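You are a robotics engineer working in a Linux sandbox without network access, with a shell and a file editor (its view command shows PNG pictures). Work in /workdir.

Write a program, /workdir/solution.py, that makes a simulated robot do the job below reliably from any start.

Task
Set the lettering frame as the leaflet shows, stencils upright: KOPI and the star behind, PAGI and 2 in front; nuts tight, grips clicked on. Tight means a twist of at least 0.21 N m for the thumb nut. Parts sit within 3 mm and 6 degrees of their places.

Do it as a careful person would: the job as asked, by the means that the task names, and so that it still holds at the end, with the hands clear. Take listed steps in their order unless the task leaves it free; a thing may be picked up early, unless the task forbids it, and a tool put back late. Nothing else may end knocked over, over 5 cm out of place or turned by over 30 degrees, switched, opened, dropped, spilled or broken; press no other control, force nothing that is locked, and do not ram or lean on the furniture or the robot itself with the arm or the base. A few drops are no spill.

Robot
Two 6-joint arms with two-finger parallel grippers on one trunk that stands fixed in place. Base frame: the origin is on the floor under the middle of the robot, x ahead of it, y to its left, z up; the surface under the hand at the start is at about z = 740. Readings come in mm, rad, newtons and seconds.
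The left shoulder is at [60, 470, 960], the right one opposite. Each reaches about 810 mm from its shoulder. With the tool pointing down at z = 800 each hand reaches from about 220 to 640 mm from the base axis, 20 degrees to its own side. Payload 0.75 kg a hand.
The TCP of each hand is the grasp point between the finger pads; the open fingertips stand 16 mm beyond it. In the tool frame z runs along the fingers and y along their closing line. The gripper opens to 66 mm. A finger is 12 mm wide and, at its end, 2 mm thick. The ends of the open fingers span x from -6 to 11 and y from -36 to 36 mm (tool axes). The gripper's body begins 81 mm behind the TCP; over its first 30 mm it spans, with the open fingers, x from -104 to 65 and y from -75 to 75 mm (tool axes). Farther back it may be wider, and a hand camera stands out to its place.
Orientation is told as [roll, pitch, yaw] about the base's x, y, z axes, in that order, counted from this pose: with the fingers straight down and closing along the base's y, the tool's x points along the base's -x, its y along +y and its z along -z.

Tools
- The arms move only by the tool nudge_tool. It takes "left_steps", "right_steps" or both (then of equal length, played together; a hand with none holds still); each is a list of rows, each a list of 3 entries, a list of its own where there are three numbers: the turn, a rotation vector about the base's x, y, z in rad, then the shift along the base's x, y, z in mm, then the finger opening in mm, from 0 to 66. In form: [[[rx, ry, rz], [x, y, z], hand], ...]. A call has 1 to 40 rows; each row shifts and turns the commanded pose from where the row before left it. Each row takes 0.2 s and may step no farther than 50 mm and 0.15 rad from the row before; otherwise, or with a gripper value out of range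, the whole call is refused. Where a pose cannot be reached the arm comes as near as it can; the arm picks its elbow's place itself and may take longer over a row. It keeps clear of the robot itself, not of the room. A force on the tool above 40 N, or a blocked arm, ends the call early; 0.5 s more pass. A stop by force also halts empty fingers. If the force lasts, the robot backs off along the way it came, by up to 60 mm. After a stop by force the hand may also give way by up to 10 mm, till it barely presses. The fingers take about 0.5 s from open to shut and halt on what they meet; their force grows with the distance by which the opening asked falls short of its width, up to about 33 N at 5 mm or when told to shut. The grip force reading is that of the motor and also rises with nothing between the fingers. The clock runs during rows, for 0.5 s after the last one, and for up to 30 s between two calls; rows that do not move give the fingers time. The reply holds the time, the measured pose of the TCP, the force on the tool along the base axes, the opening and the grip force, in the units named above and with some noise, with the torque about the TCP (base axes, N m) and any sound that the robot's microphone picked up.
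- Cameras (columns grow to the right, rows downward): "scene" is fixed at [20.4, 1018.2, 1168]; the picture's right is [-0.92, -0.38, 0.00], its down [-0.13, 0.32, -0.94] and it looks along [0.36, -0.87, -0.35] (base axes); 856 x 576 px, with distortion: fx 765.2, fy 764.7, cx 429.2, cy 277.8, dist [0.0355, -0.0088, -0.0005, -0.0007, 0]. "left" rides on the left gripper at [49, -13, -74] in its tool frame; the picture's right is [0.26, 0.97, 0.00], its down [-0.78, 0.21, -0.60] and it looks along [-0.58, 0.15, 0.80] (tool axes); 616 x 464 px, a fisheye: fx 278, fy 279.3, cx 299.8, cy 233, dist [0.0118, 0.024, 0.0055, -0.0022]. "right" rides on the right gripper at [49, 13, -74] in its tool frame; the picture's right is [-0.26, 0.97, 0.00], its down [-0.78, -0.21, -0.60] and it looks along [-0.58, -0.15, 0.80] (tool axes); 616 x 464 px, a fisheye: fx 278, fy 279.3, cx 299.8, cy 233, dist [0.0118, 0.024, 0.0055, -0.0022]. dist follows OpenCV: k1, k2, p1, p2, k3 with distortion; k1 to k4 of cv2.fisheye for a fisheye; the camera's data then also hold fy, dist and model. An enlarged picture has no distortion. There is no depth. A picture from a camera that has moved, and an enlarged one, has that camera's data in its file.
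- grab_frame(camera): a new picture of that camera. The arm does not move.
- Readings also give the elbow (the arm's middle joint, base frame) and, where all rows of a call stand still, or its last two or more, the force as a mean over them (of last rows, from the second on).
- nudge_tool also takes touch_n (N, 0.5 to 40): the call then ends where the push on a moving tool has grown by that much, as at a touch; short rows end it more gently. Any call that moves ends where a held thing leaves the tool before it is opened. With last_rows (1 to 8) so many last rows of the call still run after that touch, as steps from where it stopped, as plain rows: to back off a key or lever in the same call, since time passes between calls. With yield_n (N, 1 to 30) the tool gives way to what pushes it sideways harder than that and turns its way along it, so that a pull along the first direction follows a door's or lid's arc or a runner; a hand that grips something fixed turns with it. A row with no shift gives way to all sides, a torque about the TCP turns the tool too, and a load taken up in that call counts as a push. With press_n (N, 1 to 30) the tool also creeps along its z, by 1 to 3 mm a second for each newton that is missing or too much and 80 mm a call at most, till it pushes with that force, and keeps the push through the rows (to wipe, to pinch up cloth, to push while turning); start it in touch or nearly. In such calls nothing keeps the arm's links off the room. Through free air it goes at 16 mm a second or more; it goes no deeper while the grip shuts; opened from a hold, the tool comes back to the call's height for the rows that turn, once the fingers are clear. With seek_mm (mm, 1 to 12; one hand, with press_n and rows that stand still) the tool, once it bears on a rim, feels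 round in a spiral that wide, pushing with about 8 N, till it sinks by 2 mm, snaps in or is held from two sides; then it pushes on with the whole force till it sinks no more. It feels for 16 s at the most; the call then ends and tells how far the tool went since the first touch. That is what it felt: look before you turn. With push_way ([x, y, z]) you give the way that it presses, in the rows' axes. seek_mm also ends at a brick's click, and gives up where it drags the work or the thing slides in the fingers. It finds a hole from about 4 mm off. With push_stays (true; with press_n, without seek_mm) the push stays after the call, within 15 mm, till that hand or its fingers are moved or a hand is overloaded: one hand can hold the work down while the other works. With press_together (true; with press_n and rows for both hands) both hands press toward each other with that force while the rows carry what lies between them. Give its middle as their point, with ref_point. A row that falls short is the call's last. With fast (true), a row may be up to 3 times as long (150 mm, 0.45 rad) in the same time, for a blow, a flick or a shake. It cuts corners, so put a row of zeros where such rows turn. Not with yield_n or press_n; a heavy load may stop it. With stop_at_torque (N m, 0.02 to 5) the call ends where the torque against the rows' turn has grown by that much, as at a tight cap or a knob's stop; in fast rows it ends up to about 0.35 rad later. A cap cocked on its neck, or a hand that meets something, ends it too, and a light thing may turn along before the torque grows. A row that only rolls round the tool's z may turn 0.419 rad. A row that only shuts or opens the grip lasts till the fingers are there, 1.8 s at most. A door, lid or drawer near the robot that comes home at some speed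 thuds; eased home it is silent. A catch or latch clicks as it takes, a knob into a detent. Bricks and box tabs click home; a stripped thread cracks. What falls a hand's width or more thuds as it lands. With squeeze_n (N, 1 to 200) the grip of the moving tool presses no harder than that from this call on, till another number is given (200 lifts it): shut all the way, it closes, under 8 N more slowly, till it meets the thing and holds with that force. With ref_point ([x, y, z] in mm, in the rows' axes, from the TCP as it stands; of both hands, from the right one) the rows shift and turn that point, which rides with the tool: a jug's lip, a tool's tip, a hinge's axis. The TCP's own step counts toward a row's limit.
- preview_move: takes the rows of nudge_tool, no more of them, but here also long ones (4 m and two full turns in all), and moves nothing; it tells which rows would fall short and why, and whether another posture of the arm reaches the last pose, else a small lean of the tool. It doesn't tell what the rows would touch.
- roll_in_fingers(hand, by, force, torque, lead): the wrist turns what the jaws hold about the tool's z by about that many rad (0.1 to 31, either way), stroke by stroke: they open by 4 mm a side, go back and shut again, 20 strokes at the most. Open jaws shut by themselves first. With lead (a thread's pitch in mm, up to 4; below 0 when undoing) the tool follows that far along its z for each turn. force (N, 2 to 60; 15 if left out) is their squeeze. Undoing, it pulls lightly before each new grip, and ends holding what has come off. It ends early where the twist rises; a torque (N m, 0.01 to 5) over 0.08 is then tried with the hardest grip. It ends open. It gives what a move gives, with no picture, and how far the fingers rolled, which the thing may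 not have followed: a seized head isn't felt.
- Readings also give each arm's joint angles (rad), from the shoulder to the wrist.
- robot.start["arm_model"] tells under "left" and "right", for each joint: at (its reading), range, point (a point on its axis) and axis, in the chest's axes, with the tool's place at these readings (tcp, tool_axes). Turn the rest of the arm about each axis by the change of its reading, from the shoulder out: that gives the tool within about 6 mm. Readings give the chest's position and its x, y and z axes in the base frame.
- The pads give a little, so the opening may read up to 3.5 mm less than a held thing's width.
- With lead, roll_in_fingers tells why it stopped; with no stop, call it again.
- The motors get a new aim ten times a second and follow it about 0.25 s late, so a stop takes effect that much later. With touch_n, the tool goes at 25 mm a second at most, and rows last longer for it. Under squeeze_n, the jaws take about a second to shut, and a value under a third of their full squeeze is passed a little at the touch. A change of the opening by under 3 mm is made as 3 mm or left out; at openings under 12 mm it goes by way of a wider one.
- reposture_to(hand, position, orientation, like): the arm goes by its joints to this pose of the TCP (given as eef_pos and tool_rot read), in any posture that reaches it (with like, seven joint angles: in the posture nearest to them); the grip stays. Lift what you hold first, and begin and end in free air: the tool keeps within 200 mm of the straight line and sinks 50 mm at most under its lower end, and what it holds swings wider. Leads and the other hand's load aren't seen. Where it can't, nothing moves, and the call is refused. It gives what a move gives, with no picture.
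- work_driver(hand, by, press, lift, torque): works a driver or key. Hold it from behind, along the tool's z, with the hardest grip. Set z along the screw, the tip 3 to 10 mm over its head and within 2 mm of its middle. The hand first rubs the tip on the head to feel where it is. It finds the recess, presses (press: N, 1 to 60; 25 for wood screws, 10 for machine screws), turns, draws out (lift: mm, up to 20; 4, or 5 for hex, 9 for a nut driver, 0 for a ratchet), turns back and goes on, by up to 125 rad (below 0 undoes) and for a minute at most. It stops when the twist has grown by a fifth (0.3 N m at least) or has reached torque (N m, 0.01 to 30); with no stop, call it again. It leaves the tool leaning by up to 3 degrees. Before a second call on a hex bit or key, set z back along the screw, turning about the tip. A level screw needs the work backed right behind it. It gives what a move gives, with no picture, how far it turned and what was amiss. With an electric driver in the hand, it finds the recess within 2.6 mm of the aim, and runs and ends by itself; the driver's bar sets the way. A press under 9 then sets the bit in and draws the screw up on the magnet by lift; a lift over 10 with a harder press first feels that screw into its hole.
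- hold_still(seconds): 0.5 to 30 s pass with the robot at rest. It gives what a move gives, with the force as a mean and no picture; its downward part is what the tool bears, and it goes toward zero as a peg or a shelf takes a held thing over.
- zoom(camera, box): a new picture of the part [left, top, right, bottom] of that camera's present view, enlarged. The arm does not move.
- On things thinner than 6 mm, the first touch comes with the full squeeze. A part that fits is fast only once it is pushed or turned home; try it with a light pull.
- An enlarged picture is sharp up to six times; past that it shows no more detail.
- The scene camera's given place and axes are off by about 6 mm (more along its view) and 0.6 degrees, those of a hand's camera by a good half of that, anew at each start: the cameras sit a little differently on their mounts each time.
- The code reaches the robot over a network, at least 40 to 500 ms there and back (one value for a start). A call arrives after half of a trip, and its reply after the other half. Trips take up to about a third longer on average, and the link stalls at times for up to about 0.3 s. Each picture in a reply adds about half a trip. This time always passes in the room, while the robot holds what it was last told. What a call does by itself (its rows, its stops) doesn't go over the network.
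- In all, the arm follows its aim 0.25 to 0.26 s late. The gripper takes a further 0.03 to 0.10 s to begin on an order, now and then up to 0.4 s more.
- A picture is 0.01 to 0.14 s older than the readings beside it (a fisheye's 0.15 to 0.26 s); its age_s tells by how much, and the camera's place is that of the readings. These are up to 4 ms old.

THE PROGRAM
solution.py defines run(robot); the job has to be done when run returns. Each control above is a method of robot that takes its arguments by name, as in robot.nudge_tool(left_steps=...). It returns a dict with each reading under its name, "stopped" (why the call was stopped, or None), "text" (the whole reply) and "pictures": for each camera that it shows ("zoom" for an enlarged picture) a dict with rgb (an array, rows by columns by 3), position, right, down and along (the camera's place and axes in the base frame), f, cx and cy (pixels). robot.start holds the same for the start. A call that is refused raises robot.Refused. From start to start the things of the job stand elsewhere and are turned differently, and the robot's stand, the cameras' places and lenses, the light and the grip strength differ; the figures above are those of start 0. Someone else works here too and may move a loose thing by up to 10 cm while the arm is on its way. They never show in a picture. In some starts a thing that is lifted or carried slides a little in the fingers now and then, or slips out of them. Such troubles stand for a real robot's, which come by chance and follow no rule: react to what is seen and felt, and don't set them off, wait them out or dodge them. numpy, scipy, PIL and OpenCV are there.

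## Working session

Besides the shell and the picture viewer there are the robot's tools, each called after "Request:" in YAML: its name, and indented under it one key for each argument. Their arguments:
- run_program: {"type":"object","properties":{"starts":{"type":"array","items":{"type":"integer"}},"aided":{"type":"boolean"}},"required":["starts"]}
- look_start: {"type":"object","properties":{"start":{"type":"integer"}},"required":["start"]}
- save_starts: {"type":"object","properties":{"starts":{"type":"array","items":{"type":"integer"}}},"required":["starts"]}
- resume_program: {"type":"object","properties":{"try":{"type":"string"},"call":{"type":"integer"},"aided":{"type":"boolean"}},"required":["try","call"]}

Start 0 reads:
time: 0.0
left_eef_pos: [326.6, 135.2, 1006.3]
left_tool_rot: [0.012, 0.01, -0.004]
left_contact_force: [-0.1, -0.4, -0.8]
left_moment: [-0.04, 0.0, 0.01]
left_opening: 65.9
left_finger_force: 0.1
left_joint angles: [0.899, 0.253, 0.0, 1.417, 0.0, 1.487, 0.895]
left_elbow: [143.0, 366.0, 1236.0]
right_eef_pos: [268.6, -104.8, 1072.6]
right_tool_rot: [-0.014, 0.009, 0.003]
right_contact_force: [0.2, -0.1, 1.0]
right_moment: [0.01, 0.04, 0.0]
right_opening: 65.9
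right_finger_force: 0.1
right_joint angles: [1.051, 0.227, 0.0, 1.232, 0.002, 1.698, 1.047]
right_elbow: [122.1, -360.9, 1239.1]
chest position: [0.3, -0.0, 959.8]
chest axes: [[1.0, 0.0, 0.0], [0.0, 1.0, 0.0], [0.0, 0.0, 1.0]]
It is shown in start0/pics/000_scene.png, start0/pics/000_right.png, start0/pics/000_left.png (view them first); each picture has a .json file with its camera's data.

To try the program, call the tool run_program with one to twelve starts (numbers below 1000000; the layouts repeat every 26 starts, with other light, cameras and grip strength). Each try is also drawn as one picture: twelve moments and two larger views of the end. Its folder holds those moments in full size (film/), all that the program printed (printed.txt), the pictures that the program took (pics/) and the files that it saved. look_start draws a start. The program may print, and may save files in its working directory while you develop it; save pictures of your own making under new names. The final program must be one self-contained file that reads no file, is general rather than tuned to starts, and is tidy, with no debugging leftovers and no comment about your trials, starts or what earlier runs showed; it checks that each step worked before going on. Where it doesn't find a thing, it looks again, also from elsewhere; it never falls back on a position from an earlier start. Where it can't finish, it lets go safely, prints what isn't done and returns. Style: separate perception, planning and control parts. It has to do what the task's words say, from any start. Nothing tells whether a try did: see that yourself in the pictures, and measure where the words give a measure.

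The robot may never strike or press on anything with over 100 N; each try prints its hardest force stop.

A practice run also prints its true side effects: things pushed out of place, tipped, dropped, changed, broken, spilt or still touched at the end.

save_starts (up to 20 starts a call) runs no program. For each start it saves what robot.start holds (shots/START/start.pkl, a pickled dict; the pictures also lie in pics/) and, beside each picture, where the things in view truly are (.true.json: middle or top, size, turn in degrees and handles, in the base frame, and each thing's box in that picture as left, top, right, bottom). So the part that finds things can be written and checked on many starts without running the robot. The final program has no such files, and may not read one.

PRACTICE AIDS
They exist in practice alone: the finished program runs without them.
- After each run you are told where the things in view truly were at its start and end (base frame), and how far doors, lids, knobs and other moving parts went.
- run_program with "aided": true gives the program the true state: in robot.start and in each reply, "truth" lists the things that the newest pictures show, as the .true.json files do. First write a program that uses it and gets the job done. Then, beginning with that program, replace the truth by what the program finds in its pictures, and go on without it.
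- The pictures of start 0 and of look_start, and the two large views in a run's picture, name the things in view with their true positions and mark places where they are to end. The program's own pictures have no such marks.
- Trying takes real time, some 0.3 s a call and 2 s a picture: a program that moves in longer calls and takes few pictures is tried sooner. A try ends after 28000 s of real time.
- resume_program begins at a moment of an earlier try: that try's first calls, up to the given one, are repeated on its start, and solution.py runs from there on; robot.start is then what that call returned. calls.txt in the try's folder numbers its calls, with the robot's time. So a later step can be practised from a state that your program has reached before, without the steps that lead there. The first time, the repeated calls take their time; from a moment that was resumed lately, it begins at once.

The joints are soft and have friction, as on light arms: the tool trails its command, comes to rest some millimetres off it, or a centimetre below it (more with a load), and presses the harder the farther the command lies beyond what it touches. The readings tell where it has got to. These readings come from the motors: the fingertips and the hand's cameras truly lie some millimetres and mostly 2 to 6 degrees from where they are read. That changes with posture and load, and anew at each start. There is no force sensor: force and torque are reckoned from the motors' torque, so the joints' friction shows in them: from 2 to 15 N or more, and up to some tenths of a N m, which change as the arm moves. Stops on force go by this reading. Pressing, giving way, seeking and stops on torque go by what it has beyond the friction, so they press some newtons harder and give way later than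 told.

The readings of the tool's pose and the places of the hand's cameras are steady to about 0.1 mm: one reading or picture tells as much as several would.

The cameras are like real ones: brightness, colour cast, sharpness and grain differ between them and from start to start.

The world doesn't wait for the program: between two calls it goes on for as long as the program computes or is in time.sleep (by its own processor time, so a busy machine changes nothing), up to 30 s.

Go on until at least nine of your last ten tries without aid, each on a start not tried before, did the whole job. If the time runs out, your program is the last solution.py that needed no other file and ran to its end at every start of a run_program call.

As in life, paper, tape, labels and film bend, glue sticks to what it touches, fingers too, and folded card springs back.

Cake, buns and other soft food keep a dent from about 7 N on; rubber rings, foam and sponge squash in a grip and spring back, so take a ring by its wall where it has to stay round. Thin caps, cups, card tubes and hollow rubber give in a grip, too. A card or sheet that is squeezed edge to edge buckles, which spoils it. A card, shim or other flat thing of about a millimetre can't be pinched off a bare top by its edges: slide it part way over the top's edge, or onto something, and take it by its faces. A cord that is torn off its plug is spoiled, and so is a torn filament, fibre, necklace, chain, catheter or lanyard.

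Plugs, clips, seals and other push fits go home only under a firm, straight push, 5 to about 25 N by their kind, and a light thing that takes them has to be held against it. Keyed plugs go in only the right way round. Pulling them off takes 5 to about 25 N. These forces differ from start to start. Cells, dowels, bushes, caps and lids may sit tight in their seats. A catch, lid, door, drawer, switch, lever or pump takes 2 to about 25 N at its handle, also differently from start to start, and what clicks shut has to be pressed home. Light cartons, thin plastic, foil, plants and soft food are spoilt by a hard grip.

```bash
cd /workdir; ls -laR . | head -50; cat start0/pics/*.json; nproc; free -g; python3 -c "import cv2, scipy, numpy; print(cv2.__version__, scipy.__version__, numpy.__version__)"
```

```text
.:
total 16
drwxr-xr-x  4 agent agent 4096 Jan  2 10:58 .
drwxr-xr-x 22 root  root  4096 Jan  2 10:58 ..
drwxr-xr-x  2 agent agent 4096 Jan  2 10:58 pics
drwxr-xr-x  3 agent agent 4096 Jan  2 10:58 start0

./pics:
total 8
drwxr-xr-x 2 agent agent 4096 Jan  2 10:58 .
drwxr-xr-x 4 agent agent 4096 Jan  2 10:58 ..

./start0:
total 12
drwxr-xr-x 3 agent agent 4096 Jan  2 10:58 .
drwxr-xr-x 4 agent agent 4096 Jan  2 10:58 ..
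drwxr-xr-x 2 agent agent 4096 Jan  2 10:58 pics

./start0/pics:
total 1460
drwxr-xr-x 2 agent agent   4096 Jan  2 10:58 .
drwxr-xr-x 3 agent agent   4096 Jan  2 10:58 ..
-rw-r--r-- 1 agent agent    271 Jan  1  1970 000_left.json
-rw-r--r-- 1 agent agent 372907 Jan  1  1970 000_left.png
-rw-r--r-- 1 agent agent    272 Jan  1  1970 000_right.json
-rw-r--r-- 1 agent agent 378810 Jan  1  1970 000_right.png
-rw-r--r-- 1 agent agent    277 Jan  1  1970 000_scene.json
-rw-r--r-- 1 agent agent 715618 Jan  1  1970 000_scene.png
{"position": [279.4, 121.0, 1079.0], "right": [-0.2524, 0.9675, 0.0138], "down": [0.7817, 0.1955, 0.5922], "along": [0.5703, 0.1602, -0.8057], "f": 278.0, "cx": 299.8, "cy": 233.0, "fy": 279.3, "dist": [0.0118, 0.024, 0.0055, -0.0022], "model": "fisheye", "age_s": 0.222}{"position": [220.0, -92.0, 1147.1], "right": [0.2527, 0.9674, -0.0153], "down": [0.7809, -0.1946, 0.5935], "along": [0.5712, -0.1619, -0.8047], "f": 278.0, "cx": 299.8, "cy": 233.0, "fy": 279.3, "dist": [0.0118, 0.024, 0.0055, -0.0022], "model": "fisheye", "age_s": 0.24}{"position": [20.4, 1018.2, 1168.0], "right": [-0.9246, -0.3809, 0.0], "down": [-0.1323, 0.3211, -0.9378], "along": [0.3572, -0.8671, -0.3472], "f": 765.2, "cx": 429.2, "cy": 277.8, "fy": 764.7, "dist": [0.0355, -0.0088, -0.0005, -0.0007, 0], "model": "radial", "age_s": 0.099}2
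               total        used        free      shared  buff/cache   available
Mem:               3           0           3           0           0           3
Swap:              0           0           0
4.12.0 1.16.1 2.3.5
```

View /workdir/start0/pics/000_scene.png

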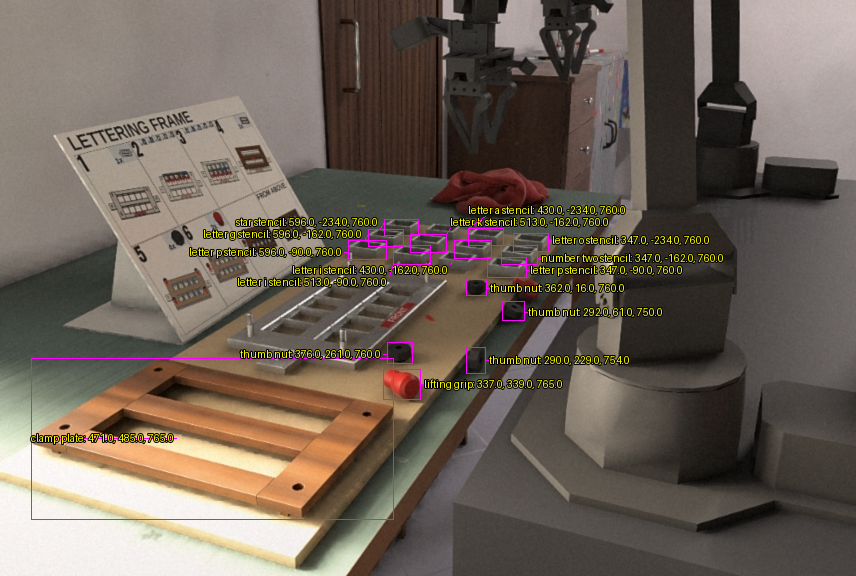

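View /workdir/start0/pics/000_right.png

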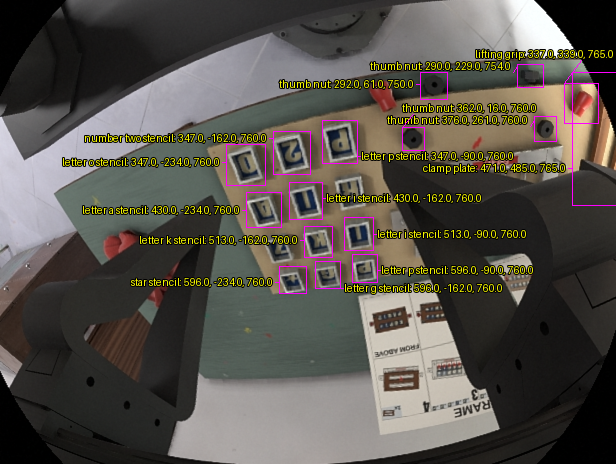

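View /workdir/start0/pics/000_left.png

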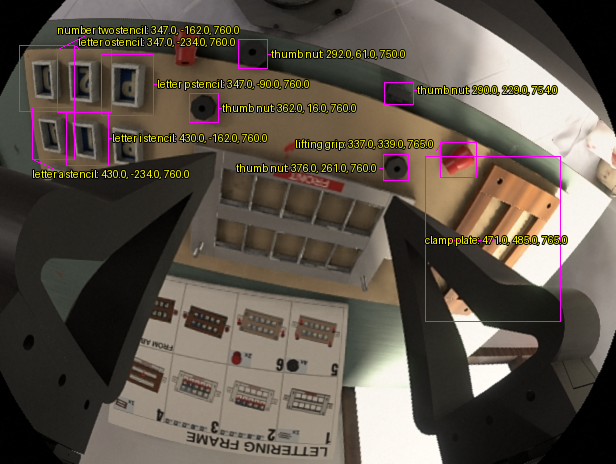

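Request:
save_starts:
  starts: [0,1,2,3,4,5,6,7,8,9,10,11,12]

```text
shots/0: start.pkl, pics/000_scene.true.json, pics/000_right.true.json, pics/000_left.true.json
shots/1: start.pkl, pics/000_scene.true.json, pics/000_right.true.json, pics/000_left.true.json
shots/2: start.pkl, pics/000_scene.true.json, pics/000_right.true.json, pics/000_left.true.json
shots/3: start.pkl, pics/000_scene.true.json, pics/000_right.true.json, pics/000_left.true.json
shots/4: start.pkl, pics/000_scene.true.json, pics/000_right.true.json, pics/000_left.true.json
shots/5: start.pkl, pics/000_scene.true.json, pics/000_right.true.json, pics/000_left.true.json
shots/6: start.pkl, pics/000_scene.true.json, pics/000_right.true.json, pics/000_left.true.json
shots/7: start.pkl, pics/000_scene.true.json, pics/000_right.true.json, pics/000_left.true.json
shots/8: start.pkl, pics/000_scene.true.json, pics/000_right.true.json, pics/000_left.true.json
shots/9: start.pkl, pics/000_scene.true.json, pics/000_right.true.json, pics/000_left.true.json
shots/10: start.pkl, pics/000_scene.true.json, pics/000_right.true.json, pics/000_left.true.json
shots/11: start.pkl, pics/000_scene.true.json, pics/000_right.true.json, pics/000_left.true.json
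shots/12: start.pkl, pics/000_scene.true.json, pics/000_right.true.json, pics/000_left.true.json
```

```bash
cd /workdir; ls -R shots | head -40; cat shots/0/pics/*.true.json | head -150
```

```text
shots:
0
1
10
11
12
2
3
4
5
6
7
8
9

shots/0:
pics
start.pkl

shots/0/pics:
000_left.json
000_left.png
000_left.true.json
000_right.json
000_right.png
000_right.true.json
000_scene.json
000_scene.png
000_scene.true.json

shots/1:
pics
start.pkl

shots/1/pics:
000_left.json
000_left.png
000_left.true.json
000_right.json
000_right.png
{"time_s": 0.0, "things": [{"name": "letter k stencil", "centre": [513.0, -162.0, 760.0], "size": [40.0, 52.0, 16.0], "yaw": -90.0, "tilt": 0, "foot_top_z": [752.0, 768.0]}, {"name": "letter o stencil", "centre": [347.0, -234.0, 760.0], "size": [40.0, 52.0, 16.0], "yaw": -90.0, "tilt": 0, "foot_top_z": [752.0, 768.0], "box": [19, 45, 74, 111]}, {"name": "letter p stencil", "centre": [596.0, -90.0, 760.0], "size": [40.0, 52.0, 16.0], "yaw": -90.0, "tilt": 0, "foot_top_z": [752.0, 768.0]}, {"name": "letter i stencil", "centre": [430.0, -162.0, 760.0], "size": [40.0, 52.0, 16.0], "yaw": -90.0, "tilt": 0, "foot_top_z": [752.0, 768.0], "box": [66, 112, 108, 165]}, {"name": "star stencil", "centre": [596.0, -234.0, 760.0], "size": [40.0, 52.0, 16.0], "yaw": -90.0, "tilt": 0, "foot_top_z": [752.0, 768.0]}, {"name": "letter p stencil", "centre": [347.0, -90.0, 760.0], "size": [40.0, 52.0, 16.0], "yaw": -90.0, "tilt": 0, "foot_top_z": [752.0, 768.0], "box": [101, 54, 153, 115]}, {"name": "letter a stencil", "centre": [430.0, -234.0, 760.0], "size": [40.0, 52.0, 16.0], "yaw": -90.0, "tilt": 0, "foot_top_z": [752.0, 768.0], "box": [32, 107, 74, 159]}, {"name": "letter g stencil", "centre": [596.0, -162.0, 760.0], "size": [40.0, 52.0, 16.0], "yaw": -90.0, "tilt":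 0, "foot_top_z": [752.0, 768.0]}, {"name": "letter i stencil", "centre": [513.0, -90.0, 760.0], "size": [40.0, 52.0, 16.0], "yaw": -90.0, "tilt": 0, "foot_top_z": [752.0, 768.0]}, {"name": "number two stencil", "centre": [347.0, -162.0, 760.0], "size": [40.0, 52.0, 16.0], "yaw": -90.0, "tilt": 0, "foot_top_z": [752.0, 768.0], "box": [57, 49, 111, 112]}, {"name": "clamp plate", "centre": [471.0, 485.0, 765.0], "size": [300.0, 180.0, 10.0], "yaw": 0.0, "tilt": 0, "foot_top_z": [760.0, 770.0], "box": [425, 156, 560, 321]}, {"name": "thumb nut", "centre": [292.0, 61.0, 750.0], "size": [30.0, 30.0, 16.0], "yaw": -146.0, "tilt": 20, "foot_top_z": [736.0, 765.0], "box": [238, 39, 267, 68]}, {"name": "thumb nut", "centre": [290.0, 229.0, 754.0], "size": [30.0, 30.0, 16.0], "yaw": 89.0, "tilt": 90, "foot_top_z": [734.0, 773.0], "box": [384, 82, 413, 104]}, {"name": "thumb nut", "centre": [376.0, 261.0, 760.0], "size": [30.0, 30.0, 16.0], "yaw": -26.0, "tilt": 0, "foot_top_z": [752.0, 768.0], "box": [383, 154, 408, 180]}, {"name": "thumb nut", "centre": [362.0, 16.0, 760.0], "size": [30.0, 30.0, 16.0], "yaw": -115.0, "tilt": 0, "foot_top_z": [752.0, 768.0], "box": [189, 93, 218, 122]}, {"name": "lifting grip", "centre": [337.0, 339.0, 765.0], "size": [28.0, 28.0, 40.0], "yaw": -30.0, "tilt": 83, "foot_top_z": [749.0, 782.0], "box": [440, 142, 476, 177]}]}{"time_s": 0.0, "things": [{"name": "letter k stencil", "centre": [513.0, -162.0, 760.0], "size": [40.0, 52.0, 16.0], "yaw": -90.0, "tilt": 0, "foot_top_z": [752.0, 768.0], "box": [304, 226, 332, 257]}, {"name": "letter o stencil", "centre": [347.0, -234.0, 760.0], "size": [40.0, 52.0, 16.0], "yaw": -90.0, "tilt": 0, "foot_top_z": [752.0, 768.0], "box": [226, 144, 265, 185]}, {"name": "letter p stencil", "centre": [596.0, -90.0,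 760.0], "size": [40.0, 52.0, 16.0], "yaw": -90.0, "tilt": 0, "foot_top_z": [752.0, 768.0], "box": [352, 254, 377, 282]}, {"name": "letter i stencil", "centre": [430.0, -162.0, 760.0], "size": [40.0, 52.0, 16.0], "yaw": -90.0, "tilt": 0, "foot_top_z": [752.0, 768.0], "box": [289, 182, 322, 219]}, {"name": "star stencil", "centre": [596.0, -234.0, 760.0], "size": [40.0, 52.0, 16.0], "yaw": -90.0, "tilt": 0, "foot_top_z": [752.0, 768.0], "box": [279, 266, 306, 293]}, {"name": "letter p stencil", "centre": [347.0, -90.0, 760.0], "size": [40.0, 52.0, 16.0], "yaw": -90.0, "tilt": 0, "foot_top_z": [752.0, 768.0], "box": [322, 120, 357, 163]}, {"name": "letter a stencil", "centre": [430.0, -234.0, 760.0], "size": [40.0, 52.0, 16.0], "yaw": -90.0, "tilt": 0, "foot_top_z": [752.0, 768.0], "box": [246, 192, 281, 227]}, {"name": "letter g stencil", "centre": [596.0, -162.0, 760.0], "size": [40.0, 52.0, 16.0], "yaw": -90.0, "tilt": 0, "foot_top_z": [752.0, 768.0], "box": [315, 261, 340, 288]}, {"name": "letter i stencil", "centre": [513.0, -90.0, 760.0], "size": [40.0, 52.0, 16.0], "yaw": -90.0, "tilt": 0, "foot_top_z": [752.0, 768.0], "box": [344, 217, 373, 250]}, {"name": "number two stencil", "centre": [347.0, -162.0, 760.0], "size": [40.0, 52.0, 16.0], "yaw": -90.0, "tilt": 0, "foot_top_z": [752.0, 768.0], "box": [273, 131, 310, 174]}, {"name": "clamp plate", "centre": [471.0, 485.0, 765.0], "size": [300.0, 180.0, 10.0], "yaw": 0.0, "tilt": 0, "foot_top_z": [760.0, 770.0], "box": [572, 72, 634, 205]}, {"name": "thumb nut", "centre": [292.0, 61.0, 750.0], "size": [30.0, 30.0, 16.0], "yaw": -146.0, "tilt": 20, "foot_top_z": [736.0, 765.0], "box": [420, 72, 447, 99]}, {"name": "thumb nut", "centre": [290.0, 229.0, 754.0], "size": [30.0, 30.0, 16.0], "yaw": 89.0, "tilt": 90, "foot_top_z":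 [734.0, 773.0], "box": [517, 64, 543, 87]}, {"name": "thumb nut", "centre": [376.0, 261.0, 760.0], "size": [30.0, 30.0, 16.0], "yaw": -26.0, "tilt": 0, "foot_top_z": [752.0, 768.0], "box": [534, 116, 556, 141]}, {"name": "thumb nut", "centre": [362.0, 16.0, 760.0], "size": [30.0, 30.0, 16.0], "yaw": -115.0, "tilt": 0, "foot_top_z": [752.0, 768.0], "box": [402, 127, 424, 150]}, {"name": "lifting grip", "centre": [337.0, 339.0, 765.0], "size": [28.0, 28.0, 40.0], "yaw": -30.0, "tilt": 83, "foot_top_z": [749.0, 782.0], "box": [564, 83, 598, 123]}]}{"time_s": 0.0, "things": [{"name": "letter k stencil", "centre": [513.0, -162.0, 760.0], "size": [40.0, 52.0, 16.0], "yaw": -90.0, "tilt": 0, "foot_top_z": [752.0, 768.0], "box": [410, 234, 446, 252]}, {"name": "letter o stencil", "centre": [347.0, -234.0, 760.0], "size": [40.0, 52.0, 16.0], "yaw": -90.0, "tilt": 0, "foot_top_z": [752.0, 768.0], "box": [513, 233, 548, 251]}, {"name": "letter p stencil", "centre": [596.0, -90.0, 760.0], "size": [40.0, 52.0, 16.0], "yaw": -90.0, "tilt": 0, "foot_top_z": [752.0, 768.0], "box": [348, 240, 386, 259]}, {"name": "letter i stencil", "centre": [430.0, -162.0, 760.0], "size": [40.0, 52.0, 16.0], "yaw": -90.0, "tilt": 0, "foot_top_z": [752.0, 768.0], "box": [454, 240, 491, 258]}, {"name": "star stencil", "centre": [596.0, -234.0, 760.0], "size": [40.0, 52.0, 16.0], "yaw": -90.0, "tilt": 0, "foot_top_z": [752.0, 768.0], "box": [384, 219, 418, 235]}, {"name": "letter p stencil", "centre": [347.0, -90.0, 760.0], "size": [40.0, 52.0, 16.0], "yaw": -90.0, "tilt": 0, "foot_top_z": [752.0, 768.0], "box": [487, 257, 526, 277]}, {"name": "letter a stencil", "centre": [430.0, -234.0, 760.0], "size": [40.0, 52.0, 16.0], "yaw": -90.0, "tilt": 0, "foot_top_z": [752.0, 768.0], "box": [468, 228, 503, 245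]}, {"name": "letter g stencil", "centre": [596.0, -162.0, 760.0], "size": [40.0, 52.0, 16.0], "yaw": -90.0, "tilt": 0, "foot_top_z": [752.0, 768.0], "box": [368, 229, 403, 246]}, {"name": "letter i stencil", "centre": [513.0, -90.0, 760.0], "size": [40.0, 52.0, 16.0], "yaw": -90.0, "tilt": 0, "foot_top_z": [752.0, 768.0], "box": [393, 245, 430, 264]}, {"name": "number two stencil", "centre": [347.0, -162.0, 760.0], "size": [40.0, 52.0, 16.0], "yaw": -90.0, "tilt": 0, "foot_top_z": [752.0, 768.0], "box": [501, 245, 537, 264]}, {"name": "clamp plate", "centre": [471.0, 485.0, 765.0], "size": [300.0, 180.0, 10.0], "yaw": 0.0, "tilt": 0, "foot_top_z": [760.0, 770.0], "box": [31, 358, 393, 519]}, {"name": "thumb nut", "centre": [292.0, 61.0, 750.0], "size": [30.0, 30.0, 16.0], "yaw": -146.0, "tilt": 20, "foot_top_z": [736.0, 765.0], "box": [502, 301, 524, 320]}, {"name": "thumb nut", "centre": [290.0, 229.0, 754.0], "size": [30.0, 30.0, 16.0], "yaw": 89.0, "tilt": 90, "foot_top_z": [734.0, 773.0], "box": [466, 347, 485, 373]}, {"name": "thumb nut", "centre": [376.0, 261.0, 760.0], "size": [30.0, 30.0, 16.0], "yaw": -26.0, "tilt": 0, "foot_top_z": [752.0, 768.0], "box": [387, 342, 412, 363]}, {"name": "thumb nut", "centre": [362.0, 16.0, 760.0], "size": [30.0, 30.0, 16.0], "yaw": -115.0, "tilt": 0, "foot_top_z": [752.0, 768.0], "box": [466, 279, 486, 295]}, {"name": "lifting grip", "centre": [337.0, 339.0, 765.0], "size": [28.0, 28.0, 40.0], "yaw": -30.0, "tilt": 83, "foot_top_z": [749.0, 782.0], "box": [383, 369, 420, 399]}]}
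```

Request:
save_starts:
  starts: [13,14,15,16,17,18,19,20,21,22,23,24,25]

```text
shots/13: start.pkl, pics/000_scene.true.json, pics/000_right.true.json, pics/000_left.true.json
shots/14: start.pkl, pics/000_scene.true.json, pics/000_right.true.json, pics/000_left.true.json
shots/15: start.pkl, pics/000_scene.true.json, pics/000_right.true.json, pics/000_left.true.json
shots/16: start.pkl, pics/000_scene.true.json, pics/000_right.true.json, pics/000_left.true.json
shots/17: start.pkl, pics/000_scene.true.json, pics/000_right.true.json, pics/000_left.true.json
shots/18: start.pkl, pics/000_scene.true.json, pics/000_right.true.json, pics/000_left.true.json
shots/19: start.pkl, pics/000_scene.true.json, pics/000_right.true.json, pics/000_left.true.json
shots/20: start.pkl, pics/000_scene.true.json, pics/000_right.true.json, pics/000_left.true.json
shots/21: start.pkl, pics/000_scene.true.json, pics/000_right.true.json, pics/000_left.true.json
shots/22: start.pkl, pics/000_scene.true.json, pics/000_right.true.json, pics/000_left.true.json
shots/23: start.pkl, pics/000_scene.true.json, pics/000_right.true.json, pics/000_left.true.json
shots/24: start.pkl, pics/000_scene.true.json, pics/000_right.true.json, pics/000_left.true.json
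shots/25: start.pkl, pics/000_scene.true.json, pics/000_right.true.json, pics/000_left.true.json
```

```bash
cd /workdir; cat > /tmp/a.py <<'E'
import json,glob,pickle
import numpy as np
for s in range(26):
    T={}
    try:
        for c in ['scene','left','right']:
            for t in json.load(open(f'shots/{s}/pics/000_{c}.true.json'))['things']:
                T[(t['name'],tuple(t['centre']))]=t
    except Exception as e:
        print(s,e); continue
    print('START',s)
    print('  st:',[(k[0].replace(' stencil','').replace('letter ',''),[int(v) for v in k[1]],int(t['yaw'])) for k,t in T.items() if 'stencil' in k[0]])
    print('  ot:',[(k[0][:5],[int(v) for v in k[1]],int(t['yaw']),t['tilt']) for k,t in T.items() if 'stencil' not in k[0]])
d=pickle.load(open('shots/0/start.pkl','rb'))
for k,v in d.items():
    if k!='pictures': print(k,v)
print({k:list(v.keys()) for k,v in d['pictures'].items()})
E
python3 /tmp/a.py
```

```text
START 0
  st: [('k', [513, -162, 760], -90), ('o', [347, -234, 760], -90), ('p', [596, -90, 760], -90), ('i', [430, -162, 760], -90), ('star', [596, -234, 760], -90), ('p', [347, -90, 760], -90), ('a', [430, -234, 760], -90), ('g', [596, -162, 760], -90), ('i', [513, -90, 760], -90), ('number two', [347, -162, 760], -90)]
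  ot: [('clamp', [471, 485, 765], 0, 0), ('thumb', [292, 61, 750], -146, 20), ('thumb', [290, 229, 754], 89, 90), ('thumb', [376, 261, 760], -26, 0), ('thumb', [362, 16, 760], -115, 0), ('lifti', [337, 339, 765], -30, 83)]
START 1
  st: [('k', [513, -162, 760], -90), ('o', [347, -234, 760], -90), ('p', [596, -90, 760], -90), ('i', [430, -162, 760], -90), ('star', [596, -234, 760], -90), ('p', [347, -90, 760], -90), ('a', [430, -234, 760], -90), ('g', [596, -162, 760], -90), ('i', [513, -77, 760], -44), ('number two', [332, -159, 760], 139)]
  ot: [('clamp', [471, 485, 765], 0, 0), ('thumb', [320, 300, 760], 149, 0), ('thumb', [353, 167, 760], 69, 0), ('thumb', [289, 139, 754], -90, 90), ('thumb', [295, 46, 752], 101, 48), ('lifti', [376, 324, 765], -23, 83)]
START 2
  st: [('k', [463, -162, 760], -90), ('o', [297, -234, 760], -90), ('p', [546, -90, 760], -90), ('i', [380, -162, 760], -90), ('star', [546, -234, 760], -90), ('p', [297, -90, 760], -90), ('a', [380, -234, 760], -90), ('g', [546, -162, 760], -90), ('i', [463, -90, 760], -90), ('number two', [297, -162, 760], -90)]
  ot: [('clamp', [421, 485, 765], 0, 0), ('thumb', [321, 196, 760], 5, 0), ('thumb', [312, 319, 760], 1, 0), ('thumb', [302, 99, 760], -73, 0), ('thumb', [284, 41, 760], 135, 0), ('lifti', [226, 391, 753], 166, 81)]
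START 3
  st: [('k', [523, -104, 760], -57), ('o', [347, -184, 760], -90), ('p', [596, -40, 760], -90), ('i', [430, -112, 760], -90), ('star', [596, -184, 760], -90), ('p', [347, -40, 760], -90), ('a', [430, -184, 760], -90), ('g', [596, -112, 760], -90), ('i', [513, -40, 760], -90), ('number two', [337, -106, 760], 20)]
  ot: [('clamp', [471, 535, 765], 0, 0), ('thumb', [356, 386, 760], 1, 0), ('thumb', [356, 120, 760], -64, 0), ('thumb', [289, 261, 754], 92, 90), ('thumb', [358, 300, 760], 110, 0), ('lifti', [266, 405, 753], -173, 81)]
START 4
  st: [('k', [613, -262, 760], -90), ('o', [447, -334, 760], -90), ('p', [696, -190, 760], -90), ('i', [530, -262, 760], -90), ('star', [701, -324, 760], -173), ('p', [447, -190, 760], -90), ('a', [530, -334, 760], -90), ('g', [696, -262, 760], -90), ('i', [613, -190, 760], -90), ('number two', [447, -262, 760], -90)]
  ot: [('clamp', [571, 385, 765], 0, 0), ('thumb', [395, 159, 751], 111, 23), ('thumb', [458, 252, 760], -100, 0), ('thumb', [439, 100, 760], -29, 0), ('thumb', [436, -53, 760], 84, 0), ('lifti', [477, 150, 765], -2, 83)]
START 5
  st: [('k', [613, -212, 760], -90), ('o', [451, -299, 760], -115), ('p', [696, -140, 760], -90), ('i', [530, -212, 760], -90), ('star', [696, -284, 760], -90), ('p', [447, -140, 760], -90), ('a', [530, -284, 760], -90), ('g', [696, -212, 760], -90), ('i', [613, -140, 760], -90), ('number two', [447, -212, 760], -90)]
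  ot: [('clamp', [571, 435, 765], 0, 0), ('thumb', [453, 210, 760], -90, 0), ('thumb', [468, 128, 760], 38, 0), ('thumb', [440, 14, 760], -66, 0), ('thumb', [407, 144, 760], -83, 0), ('lifti', [434, 264, 765], -61, 83)]
START 6
  st: [('k', [513, -162, 760], -90), ('o', [347, -234, 760], -90), ('p', [596, -90, 760], -90), ('i', [430, -162, 760], -90), ('star', [596, -253, 760], -89), ('p', [347, -90, 760], -90), ('a', [430, -234, 760], -90), ('g', [596, -162, 760], -90), ('i', [513, -90, 760], -90), ('number two', [347, -162, 760], -90)]
  ot: [('clamp', [471, 485, 765], 0, 0), ('thumb', [353, 260, 760], -90, 0), ('thumb', [288, 236, 754], 76, 90), ('thumb', [308, 110, 760], 93, 0), ('thumb', [351, 165, 760], -159, 0), ('lifti', [280, 296, 753], -173, 83)]
START 7
  st: [('k', [563, -212, 760], -90), ('o', [397, -284, 760], -90), ('p', [646, -140, 760], -90), ('i', [474, -228, 760], 90), ('star', [658, -302, 760], -167), ('p', [397, -140, 760], -90), ('a', [480, -284, 760], -90), ('g', [646, -212, 760], -90), ('i', [563, -140, 760], -90), ('number two', [397, -212, 760], -90)]
  ot: [('clamp', [521, 435, 765], 0, 0), ('thumb', [418, 242, 760], 95, 0), ('thumb', [344, 65, 751], 17, 22), ('thumb', [421, 105, 760], 39, 0), ('thumb', [381, 161, 760], -49, 0), ('lifti', [323, 222, 760], -154, 180)]
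START 8
  st: [('k', [513, -212, 760], -90), ('o', [347, -284, 760], -90), ('p', [613, -130, 760], 140), ('i', [430, -212, 760], -90), ('star', [596, -284, 760], -90), ('p', [354, -149, 760], 177), ('a', [430, -284, 760], -90), ('g', [596, -212, 760], -90), ('i', [513, -140, 760], -90), ('number two', [347, -212, 760], -90)]
  ot: [('clamp', [471, 435, 765], 0, 0), ('thumb', [307, 244, 760], -168, 0), ('thumb', [365, 222, 760], 51, 0), ('thumb', [333, 308, 760], 135, 0), ('thumb', [295, -47, 751], -107, 31), ('lifti', [330, 128, 765], -125, 83)]
START 9
  st: [('k', [513, -262, 760], -90), ('o', [347, -334, 760], -90), ('p', [596, -190, 760], -90), ('i', [430, -262, 760], -90), ('star', [596, -334, 760], -90), ('p', [333, -180, 760], -134), ('a', [430, -334, 760], -90), ('g', [582, -268, 760], 16), ('i', [498, -200, 760], 174), ('number two', [347, -262, 760], -90)]
  ot: [('clamp', [471, 385, 765], 0, 0), ('thumb', [290, -37, 754], 89, 90), ('thumb', [360, 103, 760], 121, 0), ('thumb', [353, 28, 760], -90, 0), ('thumb', [332, 157, 760], -146, 0), ('lifti', [346, 260, 765], -87, 83)]
START 10
  st: [('k', [504, -119, 760], 167), ('o', [347, -184, 760], -90), ('p', [596, -40, 760], -90), ('i', [430, -112, 760], -90), ('star', [615, -176, 760], -19), ('p', [347, -40, 760], -90), ('a', [430, -184, 760], -90), ('g', [596, -112, 760], -90), ('i', [513, -40, 760], -90), ('number two', [347, -112, 760], -90)]
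  ot: [('clamp', [471, 535, 765], 0, 0), ('thumb', [282, 305, 754], -89, 90), ('thumb', [359, 264, 760], 107, 0), ('thumb', [288, 234, 754], -47, 90), ('thumb', [289, 68, 754], 93, 90), ('lifti', [310, 394, 765], -87, 83)]
START 11
  st: [('k', [513, -262, 760], -90), ('o', [347, -334, 760], -90), ('p', [596, -190, 760], -90), ('i', [430, -262, 760], -90), ('star', [590, -326, 760], 60), ('p', [347, -190, 760], -90), ('a', [430, -334, 760], -90), ('g', [596, -262, 760], -90), ('i', [513, -190, 760], -90), ('number two', [347, -262, 760], -90)]
  ot: [('clamp', [471, 385, 765], 0, 0), ('thumb', [318, 188, 760], 167, 0), ('thumb', [323, -106, 760], -166, 0), ('thumb', [311, 30, 760], -59, 0), ('thumb', [286, 96, 754], -135, 90), ('lifti', [274, 252, 753], -164, 81)]
START 12
  st: [('k', [563, -212, 760], -90), ('o', [411, -298, 760], -16), ('p', [646, -140, 760], -90), ('i', [480, -212, 760], -90), ('star', [646, -284, 760], -90), ('p', [397, -140, 760], -90), ('a', [480, -284, 760], -90), ('g', [646, -212, 760], -90), ('i', [563, -140, 760], -90), ('number two', [397, -212, 760], -90)]
  ot: [('clamp', [521, 435, 765], 0, 0), ('thumb', [343, 124, 751], 149, 30), ('thumb', [429, -71, 760], -86, 0), ('thumb', [403, 78, 760], -90, 0), ('thumb', [345, 46, 751], 112, 23), ('lifti', [376, 234, 765], -76, 81)]
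START 13
  st: [('k', [563, -112, 760], -90), ('o', [397, -184, 760], -90), ('p', [630, -28, 760], -23), ('i', [480, -112, 760], -90), ('star', [646, -184, 760], -90), ('p', [397, -40, 760], -90), ('a', [480, -184, 760], -90), ('g', [646, -112, 760], -90), ('i', [563, -40, 760], -90), ('number two', [397, -112, 760], -90)]
  ot: [('clamp', [521, 535, 765], 0, 0), ('thumb', [421, 271, 760], -118, 0), ('thumb', [343, 233, 750], -103, 21), ('thumb', [339, 189, 754], 83, 90), ('thumb', [358, 71, 760], -64, 0), ('lifti', [378, 415, 765], 88, 83)]
START 14
  st: [('k', [543, -202, 760], 9), ('o', [397, -284, 760], -90), ('p', [646, -140, 760], -90), ('i', [480, -212, 760], -90), ('star', [646, -284, 760], -90), ('p', [397, -140, 760], -90), ('a', [480, -284, 760], -90), ('g', [646, -212, 760], -90), ('i', [563, -140, 760], -90), ('number two', [397, -212, 760], -90)]
  ot: [('clamp', [521, 435, 765], 0, 0), ('thumb', [368, 198, 760], -98, 0), ('thumb', [393, 137, 760], -30, 0), ('thumb', [403, 78, 760], -90, 0), ('thumb', [403, 12, 760], -90, 0), ('lifti', [430, 275, 765], 71, 83)]
START 15
  st: [('k', [513, -162, 760], -90), ('o', [347, -234, 760], -90), ('p', [610, -87, 760], 88), ('i', [430, -162, 760], -90), ('star', [596, -234, 760], -90), ('p', [347, -90, 760], -90), ('a', [430, -234, 760], -90), ('g', [596, -162, 760], -90), ('i', [513, -90, 760], -90), ('number two', [347, -162, 760], -90)]
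  ot: [('clamp', [471, 485, 765], 0, 0), ('thumb', [371, 241, 760], 70, 0), ('thumb', [370, 32, 760], 14, 0), ('thumb', [363, -21, 760], -86, 0), ('thumb', [362, 306, 760], 164, 0), ('lifti', [318, 261, 765], 94, 83)]
START 16
  st: [('k', [513, -112, 760], -90), ('o', [347, -184, 760], -90), ('p', [613, -47, 760], -158), ('i', [430, -112, 760], -90), ('star', [596, -184, 760], -90), ('p', [347, -40, 760], -90), ('a', [430, -184, 760], -90), ('g', [596, -112, 760], -90), ('i', [520, -37, 760], 152), ('number two', [347, -112, 760], -90)]
  ot: [('clamp', [471, 535, 765], 0, 0), ('thumb', [344, 351, 760], -174, 0), ('thumb', [323, 260, 760], 160, 0), ('thumb', [353, 178, 760], -90, 0), ('thumb', [288, 161, 754], -90, 90), ('lifti', [370, 404, 765], 67, 83)]
START 17
  st: [('k', [513, -262, 760], -90), ('o', [347, -334, 760], -90), ('p', [596, -190, 760], -90), ('i', [430, -262, 760], -90), ('star', [596, -334, 760], -90), ('p', [347, -190, 760], -90), ('a', [430, -334, 760], -90), ('g', [596, -262, 760], -90), ('i', [525, -178, 760], -166), ('number two', [347, -262, 760], -90)]
  ot: [('clamp', [471, 385, 765], 0, 0), ('thumb', [308, -57, 760], -2, 0), ('thumb', [296, 143, 753], 101, 53), ('thumb', [314, 4, 760], -143, 0), ('thumb', [357, 78, 760], 176, 0), ('lifti', [353, 228, 772], -90, 0)]
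START 18
  st: [('k', [513, -162, 760], -90), ('o', [347, -234, 760], -90), ('p', [596, -90, 760], -90), ('i', [430, -162, 760], -90), ('star', [603, -248, 760], -90), ('p', [347, -90, 760], -90), ('a', [418, -252, 760], 56), ('g', [596, -162, 760], -90), ('i', [513, -90, 760], -90), ('number two', [347, -162, 760], -90)]
  ot: [('clamp', [471, 485, 765], 0, 0), ('thumb', [345, 268, 760], 135, 0), ('thumb', [310, 141, 760], -62, 0), ('thumb', [293, 11, 751], 14, 33), ('thumb', [290, 215, 754], 84, 90), ('lifti', [353, 328, 772], -90, 0)]
START 19
  st: [('k', [513, -262, 760], -90), ('o', [347, -334, 760], -90), ('p', [596, -190, 760], -90), ('i', [425, -279, 760], -90), ('star', [596, -334, 760], -90), ('p', [347, -190, 760], -90), ('a', [430, -334, 760], -90), ('g', [596, -262, 760], -90), ('i', [513, -190, 760], -90), ('number two', [347, -262, 760], -90)]
  ot: [('clamp', [471, 385, 765], 0, 0), ('thumb', [382, 196, 760], 93, 0), ('thumb', [307, 180, 760], 162, 0), ('thumb', [296, -101, 753], -136, 57), ('thumb', [369, 15, 760], 84, 0), ('lifti', [311, 266, 765], -87, 83)]
START 20
  st: [('k', [513, -112, 760], -90), ('o', [347, -184, 760], -90), ('p', [614, -36, 760], -109), ('i', [430, -112, 760], -90), ('star', [608, -178, 760], 173), ('p', [347, -40, 760], -90), ('a', [415, -193, 760], 82), ('g', [596, -112, 760], -90), ('i', [509, -23, 760], -105), ('number two', [347, -112, 760], -90)]
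  ot: [('clamp', [471, 535, 765], 0, 0), ('thumb', [345, 149, 760], 107, 0), ('thumb', [290, 320, 754], -63, 90), ('thumb', [297, 266, 753], -175, 50), ('thumb', [339, 31, 760], 170, 0), ('lifti', [293, 401, 758], 140, 110)]
START 21
  st: [('k', [513, -162, 760], -90), ('o', [347, -234, 760], -90), ('p', [596, -90, 760], -90), ('i', [430, -162, 760], -90), ('star', [596, -234, 760], -90), ('p', [347, -90, 760], -90), ('a', [430, -234, 760], -90), ('g', [596, -162, 760], -90), ('i', [513, -90, 760], -90), ('number two', [347, -162, 760], -90)]
  ot: [('clamp', [471, 485, 765], 0, 0), ('thumb', [291, 39, 748], 69, 0), ('thumb', [330, -35, 760], 156, 0), ('thumb', [289, 104, 754], -94, 90), ('thumb', [307, 152, 760], -2, 0), ('lifti', [349, 113, 765], 178, 83)]
START 22
  st: [('k', [516, -150, 760], 109), ('o', [336, -234, 760], -126), ('p', [596, -90, 760], -90), ('i', [430, -162, 760], -90), ('star', [596, -234, 760], -90), ('p', [347, -90, 760], -90), ('a', [430, -234, 760], -90), ('g', [596, -162, 760], -90), ('i', [513, -90, 760], -90), ('number two', [347, -162, 760], -90)]
  ot: [('clamp', [471, 485, 765], 0, 0), ('thumb', [378, 259, 760], -105, 0), ('thumb', [330, 209, 760], -84, 0), ('thumb', [295, 160, 752], -144, 49), ('thumb', [307, 70, 760], -61, 0), ('lifti', [365, 306, 765], 178, 83)]
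START 23
  st: [('k', [513, -162, 760], -90), ('o', [347, -234, 760], -90), ('p', [596, -90, 760], -90), ('i', [430, -162, 760], -90), ('star', [611, -241, 760], -106), ('p', [329, -97, 760], -136), ('a', [430, -234, 760], -90), ('g', [596, -162, 760], -90), ('i', [513, -90, 760], -90), ('number two', [347, -162, 760], -90)]
  ot: [('clamp', [471, 485, 765], 0, 0), ('thumb', [294, 210, 752], -103, 42), ('thumb', [316, 137, 760], 57, 0), ('thumb', [338, 77, 760], -115, 0), ('thumb', [295, 4, 751], -179, 22), ('lifti', [321, 307, 765], -21, 81)]
START 24
  st: [('k', [563, -212, 760], -90), ('o', [385, -280, 760], -144), ('p', [646, -140, 760], -90), ('i', [480, -212, 760], -90), ('star', [646, -284, 760], -90), ('p', [397, -140, 760], -90), ('a', [480, -284, 760], -90), ('g', [646, -212, 760], -90), ('i', [563, -140, 760], -90), ('number two', [397, -212, 760], -90)]
  ot: [('clamp', [521, 435, 765], 0, 0), ('thumb', [344, 279, 753], 39, 58), ('thumb', [342, 83, 750], 146, 20), ('thumb', [344, -37, 751], 27, 38), ('thumb', [416, -6, 760], 17, 0), ('lifti', [420, 58, 765], -34, 83)]
START 25
  st: [('k', [563, -112, 760], -90), ('o', [385, -196, 760], 122), ('p', [646, -40, 760], -90), ('i', [480, -112, 760], -90), ('star', [650, -175, 760], -80), ('p', [397, -40, 760], -90), ('a', [480, -184, 760], -90), ('g', [646, -112, 760], -90), ('i', [547, -38, 760], -167), ('number two', [383, -114, 760], 33)]
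  ot: [('clamp', [521, 535, 765], 0, 0), ('thumb', [383, 154, 760], -13, 0), ('thumb', [401, 202, 760], -80, 0), ('thumb', [345, 297, 752], 106, 45), ('thumb', [345, 89, 751], 27, 37), ('lifti', [434, 355, 765], 23, 81)]
stopped None
text time: 0.0
left_eef_pos: [326.6, 135.2, 1006.3]
left_tool_rot: [0.012, 0.01, -0.004]
left_contact_force: [-0.1, -0.4, -0.8]
left_moment: [-0.04, 0.0, 0.01]
left_opening: 65.9
left_finger_force: 0.1
left_joint angles: [0.899, 0.253, 0.0, 1.417, 0.0, 1.487, 0.895]
left_elbow: [143.0, 366.0, 1236.0]
right_eef_pos: [268.6, -104.8, 1072.6]
right_tool_rot: [-0.014, 0.009, 0.003]
right_contact_force: [0.2, -0.1, 1.0]
right_moment: [0.01, 0.04, 0.0]
right_opening: 65.9
right_finger_force: 0.1
right_joint angles: [1.051, 0.227, 0.0, 1.232, 0.002, 1.698, 1.047]
right_elbow: [122.1, -360.9, 1239.1]
chest position: [0.3, -0.0, 959.8]
chest axes: [[1.0, 0.0, 0.0], [0.0, 1.0, 0.0], [0.0, 0.0, 1.0]]
time 0.0
left_eef_pos [326.6, 135.2, 1006.3]
left_tool_rot [0.012, 0.01, -0.004]
left_contact_force [-0.1, -0.4, -0.8]
left_moment [-0.04, 0.0, 0.01]
left_opening 65.9
left_finger_force 0.1
left_joint angles [0.899, 0.253, 0.0, 1.417, 0.0, 1.487, 0.895]
left_elbow [143.0, 366.0, 1236.0]
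right_eef_pos [268.6, -104.8, 1072.6]
right_tool_rot [-0.014, 0.009, 0.003]
right_contact_force [0.2, -0.1, 1.0]
right_moment [0.01, 0.04, 0.0]
right_opening 65.9
right_finger_force 0.1
right_joint angles [1.051, 0.227, 0.0, 1.232, 0.002, 1.698, 1.047]
right_elbow [122.1, -360.9, 1239.1]
chest position [0.3, -0.0, 959.8]
chest axes [[1.0, 0.0, 0.0], [0.0, 1.0, 0.0], [0.0, 0.0, 1.0]]
arm_model {'left': {'at': [0.8985, 0.25272, 0.00017, 1.41738, 0.0007, 1.48772, 0.89483], 'range': [[-3.05433, 3.05433], [-1.81514, 1.22173], [0.0, 0.0], [0.03491, 3.10669], [-3.05433, 3.05433], [-1.8326, 2.19911], [-3.05433, 3.05433]], 'point': [[60.0, 470.0, -48.0], [60.0, 470.0, 0.0], [60.0, 470.0, 0.0], [142.6, 366.2, 275.6], [266.6, 210.5, 255.8], [328.5, 132.6, 245.9], [327.4, 133.9, 141.1]], 'axis': [[0.0, 0.0, -1.0], [0.7824, 0.6228, 0.0], [0.0, 0.0, 0.0], [0.7824, 0.6228, 0.0], [-0.6197, 0.7785, 0.0991], [0.7824, 0.6228, -0.0007], [0.0106, -0.0122, 0.9999]], 'slides': [False, False, False, False, False, False, False], 'tcp': [326.5, 135.1, 46.1], 'tool_axes': [[-0.9999, 0.0028, 0.0098], [0.0029, 0.9999, 0.0122], [-0.0098, 0.0122, -0.9999]]}, 'right': {'at': [1.05121, 0.22724, 0.0, 1.23255, 0.00157, 1.69821, 1.04667], 'range': [[-3.05433, 3.05433], [-1.81514, 1.22173], [0.0, 0.0], [0.03491, 3.10669], [-3.05433, 3.05433], [-1.8326, 2.19911], [-3.05433, 3.05433]], 'point': [[60.0, -470.0, -48.1], [60.0, -470.0, 0.0], [60.0, -470.0, 0.0], [122.4, -361.0, 278.9], [221.0, -188.4, 301.0], [270.4, -102.2, 312.1], [269.4, -103.6, 207.4]], 'axis': [[0.0, 0.0, 1.0], [-0.8681, 0.4965, 0.0], [0.0, 0.0, 0.0], [-0.8681, 0.4965, 0.0], [0.4934, 0.8627, 0.1108], [-0.8681, 0.4963, 0.0015], [-0.0095, -0.0135, -0.9999]], 'slides': [False, False, False, False, False, False, False], 'tcp': [268.6, -104.9, 112.4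], 'tool_axes': [[-1.0, -0.004, 0.0087], [-0.0041, 0.9999, -0.0135], [-0.0087, -0.0135, -0.9999]]}}
{'scene': ['position', 'right', 'down', 'along', 'f', 'cx', 'cy', 'fy', 'dist', 'model', 'age_s', 'rgb'], 'right': ['position', 'right', 'down', 'along', 'f', 'cx', 'cy', 'fy', 'dist', 'model', 'age_s', 'rgb'], 'left': ['position', 'right', 'down', 'along', 'f', 'cx', 'cy', 'fy', 'dist', 'model', 'age_s', 'rgb']}
```

```bash
cd /workdir; mkdir -p dev; cat > /tmp/a.py <<'E'
from PIL import Image
import numpy as np
im=Image.open('shots/0/pics/000_scene.png'); print(im.size)
im.resize((1712,1152),Image.LANCZOS).save('dev/a.png')
W=Image.new('RGB',(616*3,464*3))
for i,s in enumerate([1,2,4,7,10,17,18,20,24]):
    W.paste(Image.open(f'shots/{s}/pics/000_scene.png').crop((0,100,616,564)),(616*(i%3),464*(i//3)))
W.save('dev/b.png')
E
python3 /tmp/a.py
cat > solution.py <<'E'
import numpy as np
def run(robot):
    r=robot.zoom(camera='scene',box=[50,90,330,340])
    print(r['text'])
    print({k:v for k,v in r['pictures']['zoom'].items() if k!='rgb'}, r['pictures']['zoom']['rgb'].shape)
    r=robot.zoom(camera='scene',box=[210,260,460,400])
    r=robot.zoom(camera='scene',box=[330,200,560,300])
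    r=robot.zoom(camera='scene',box=[350,270,560,410])
    r=robot.zoom(camera='scene',box=[20,340,400,540])
    r=robot.zoom(camera='left',box=[120,270,370,464])
    print({k:v for k,v in r['pictures']['zoom'].items() if k!='rgb'}, r['pictures']['zoom']['rgb'].shape)
    r=robot.zoom(camera='left',box=[180,140,400,300])
    rows=[[[0,0,0],[30,0,-10],66]]*5
    r=robot.nudge_tool(left_steps=rows)
    print(r['text']); print(r['pictures'].keys())
    r=robot.zoom(camera='left',box=[150,150,450,400])
    r=robot.grab_frame(camera='left')
    print(r['text'])
    print([m for m in dir(robot) if not m.startswith('__')])
E
```

```text
(856, 576)
```

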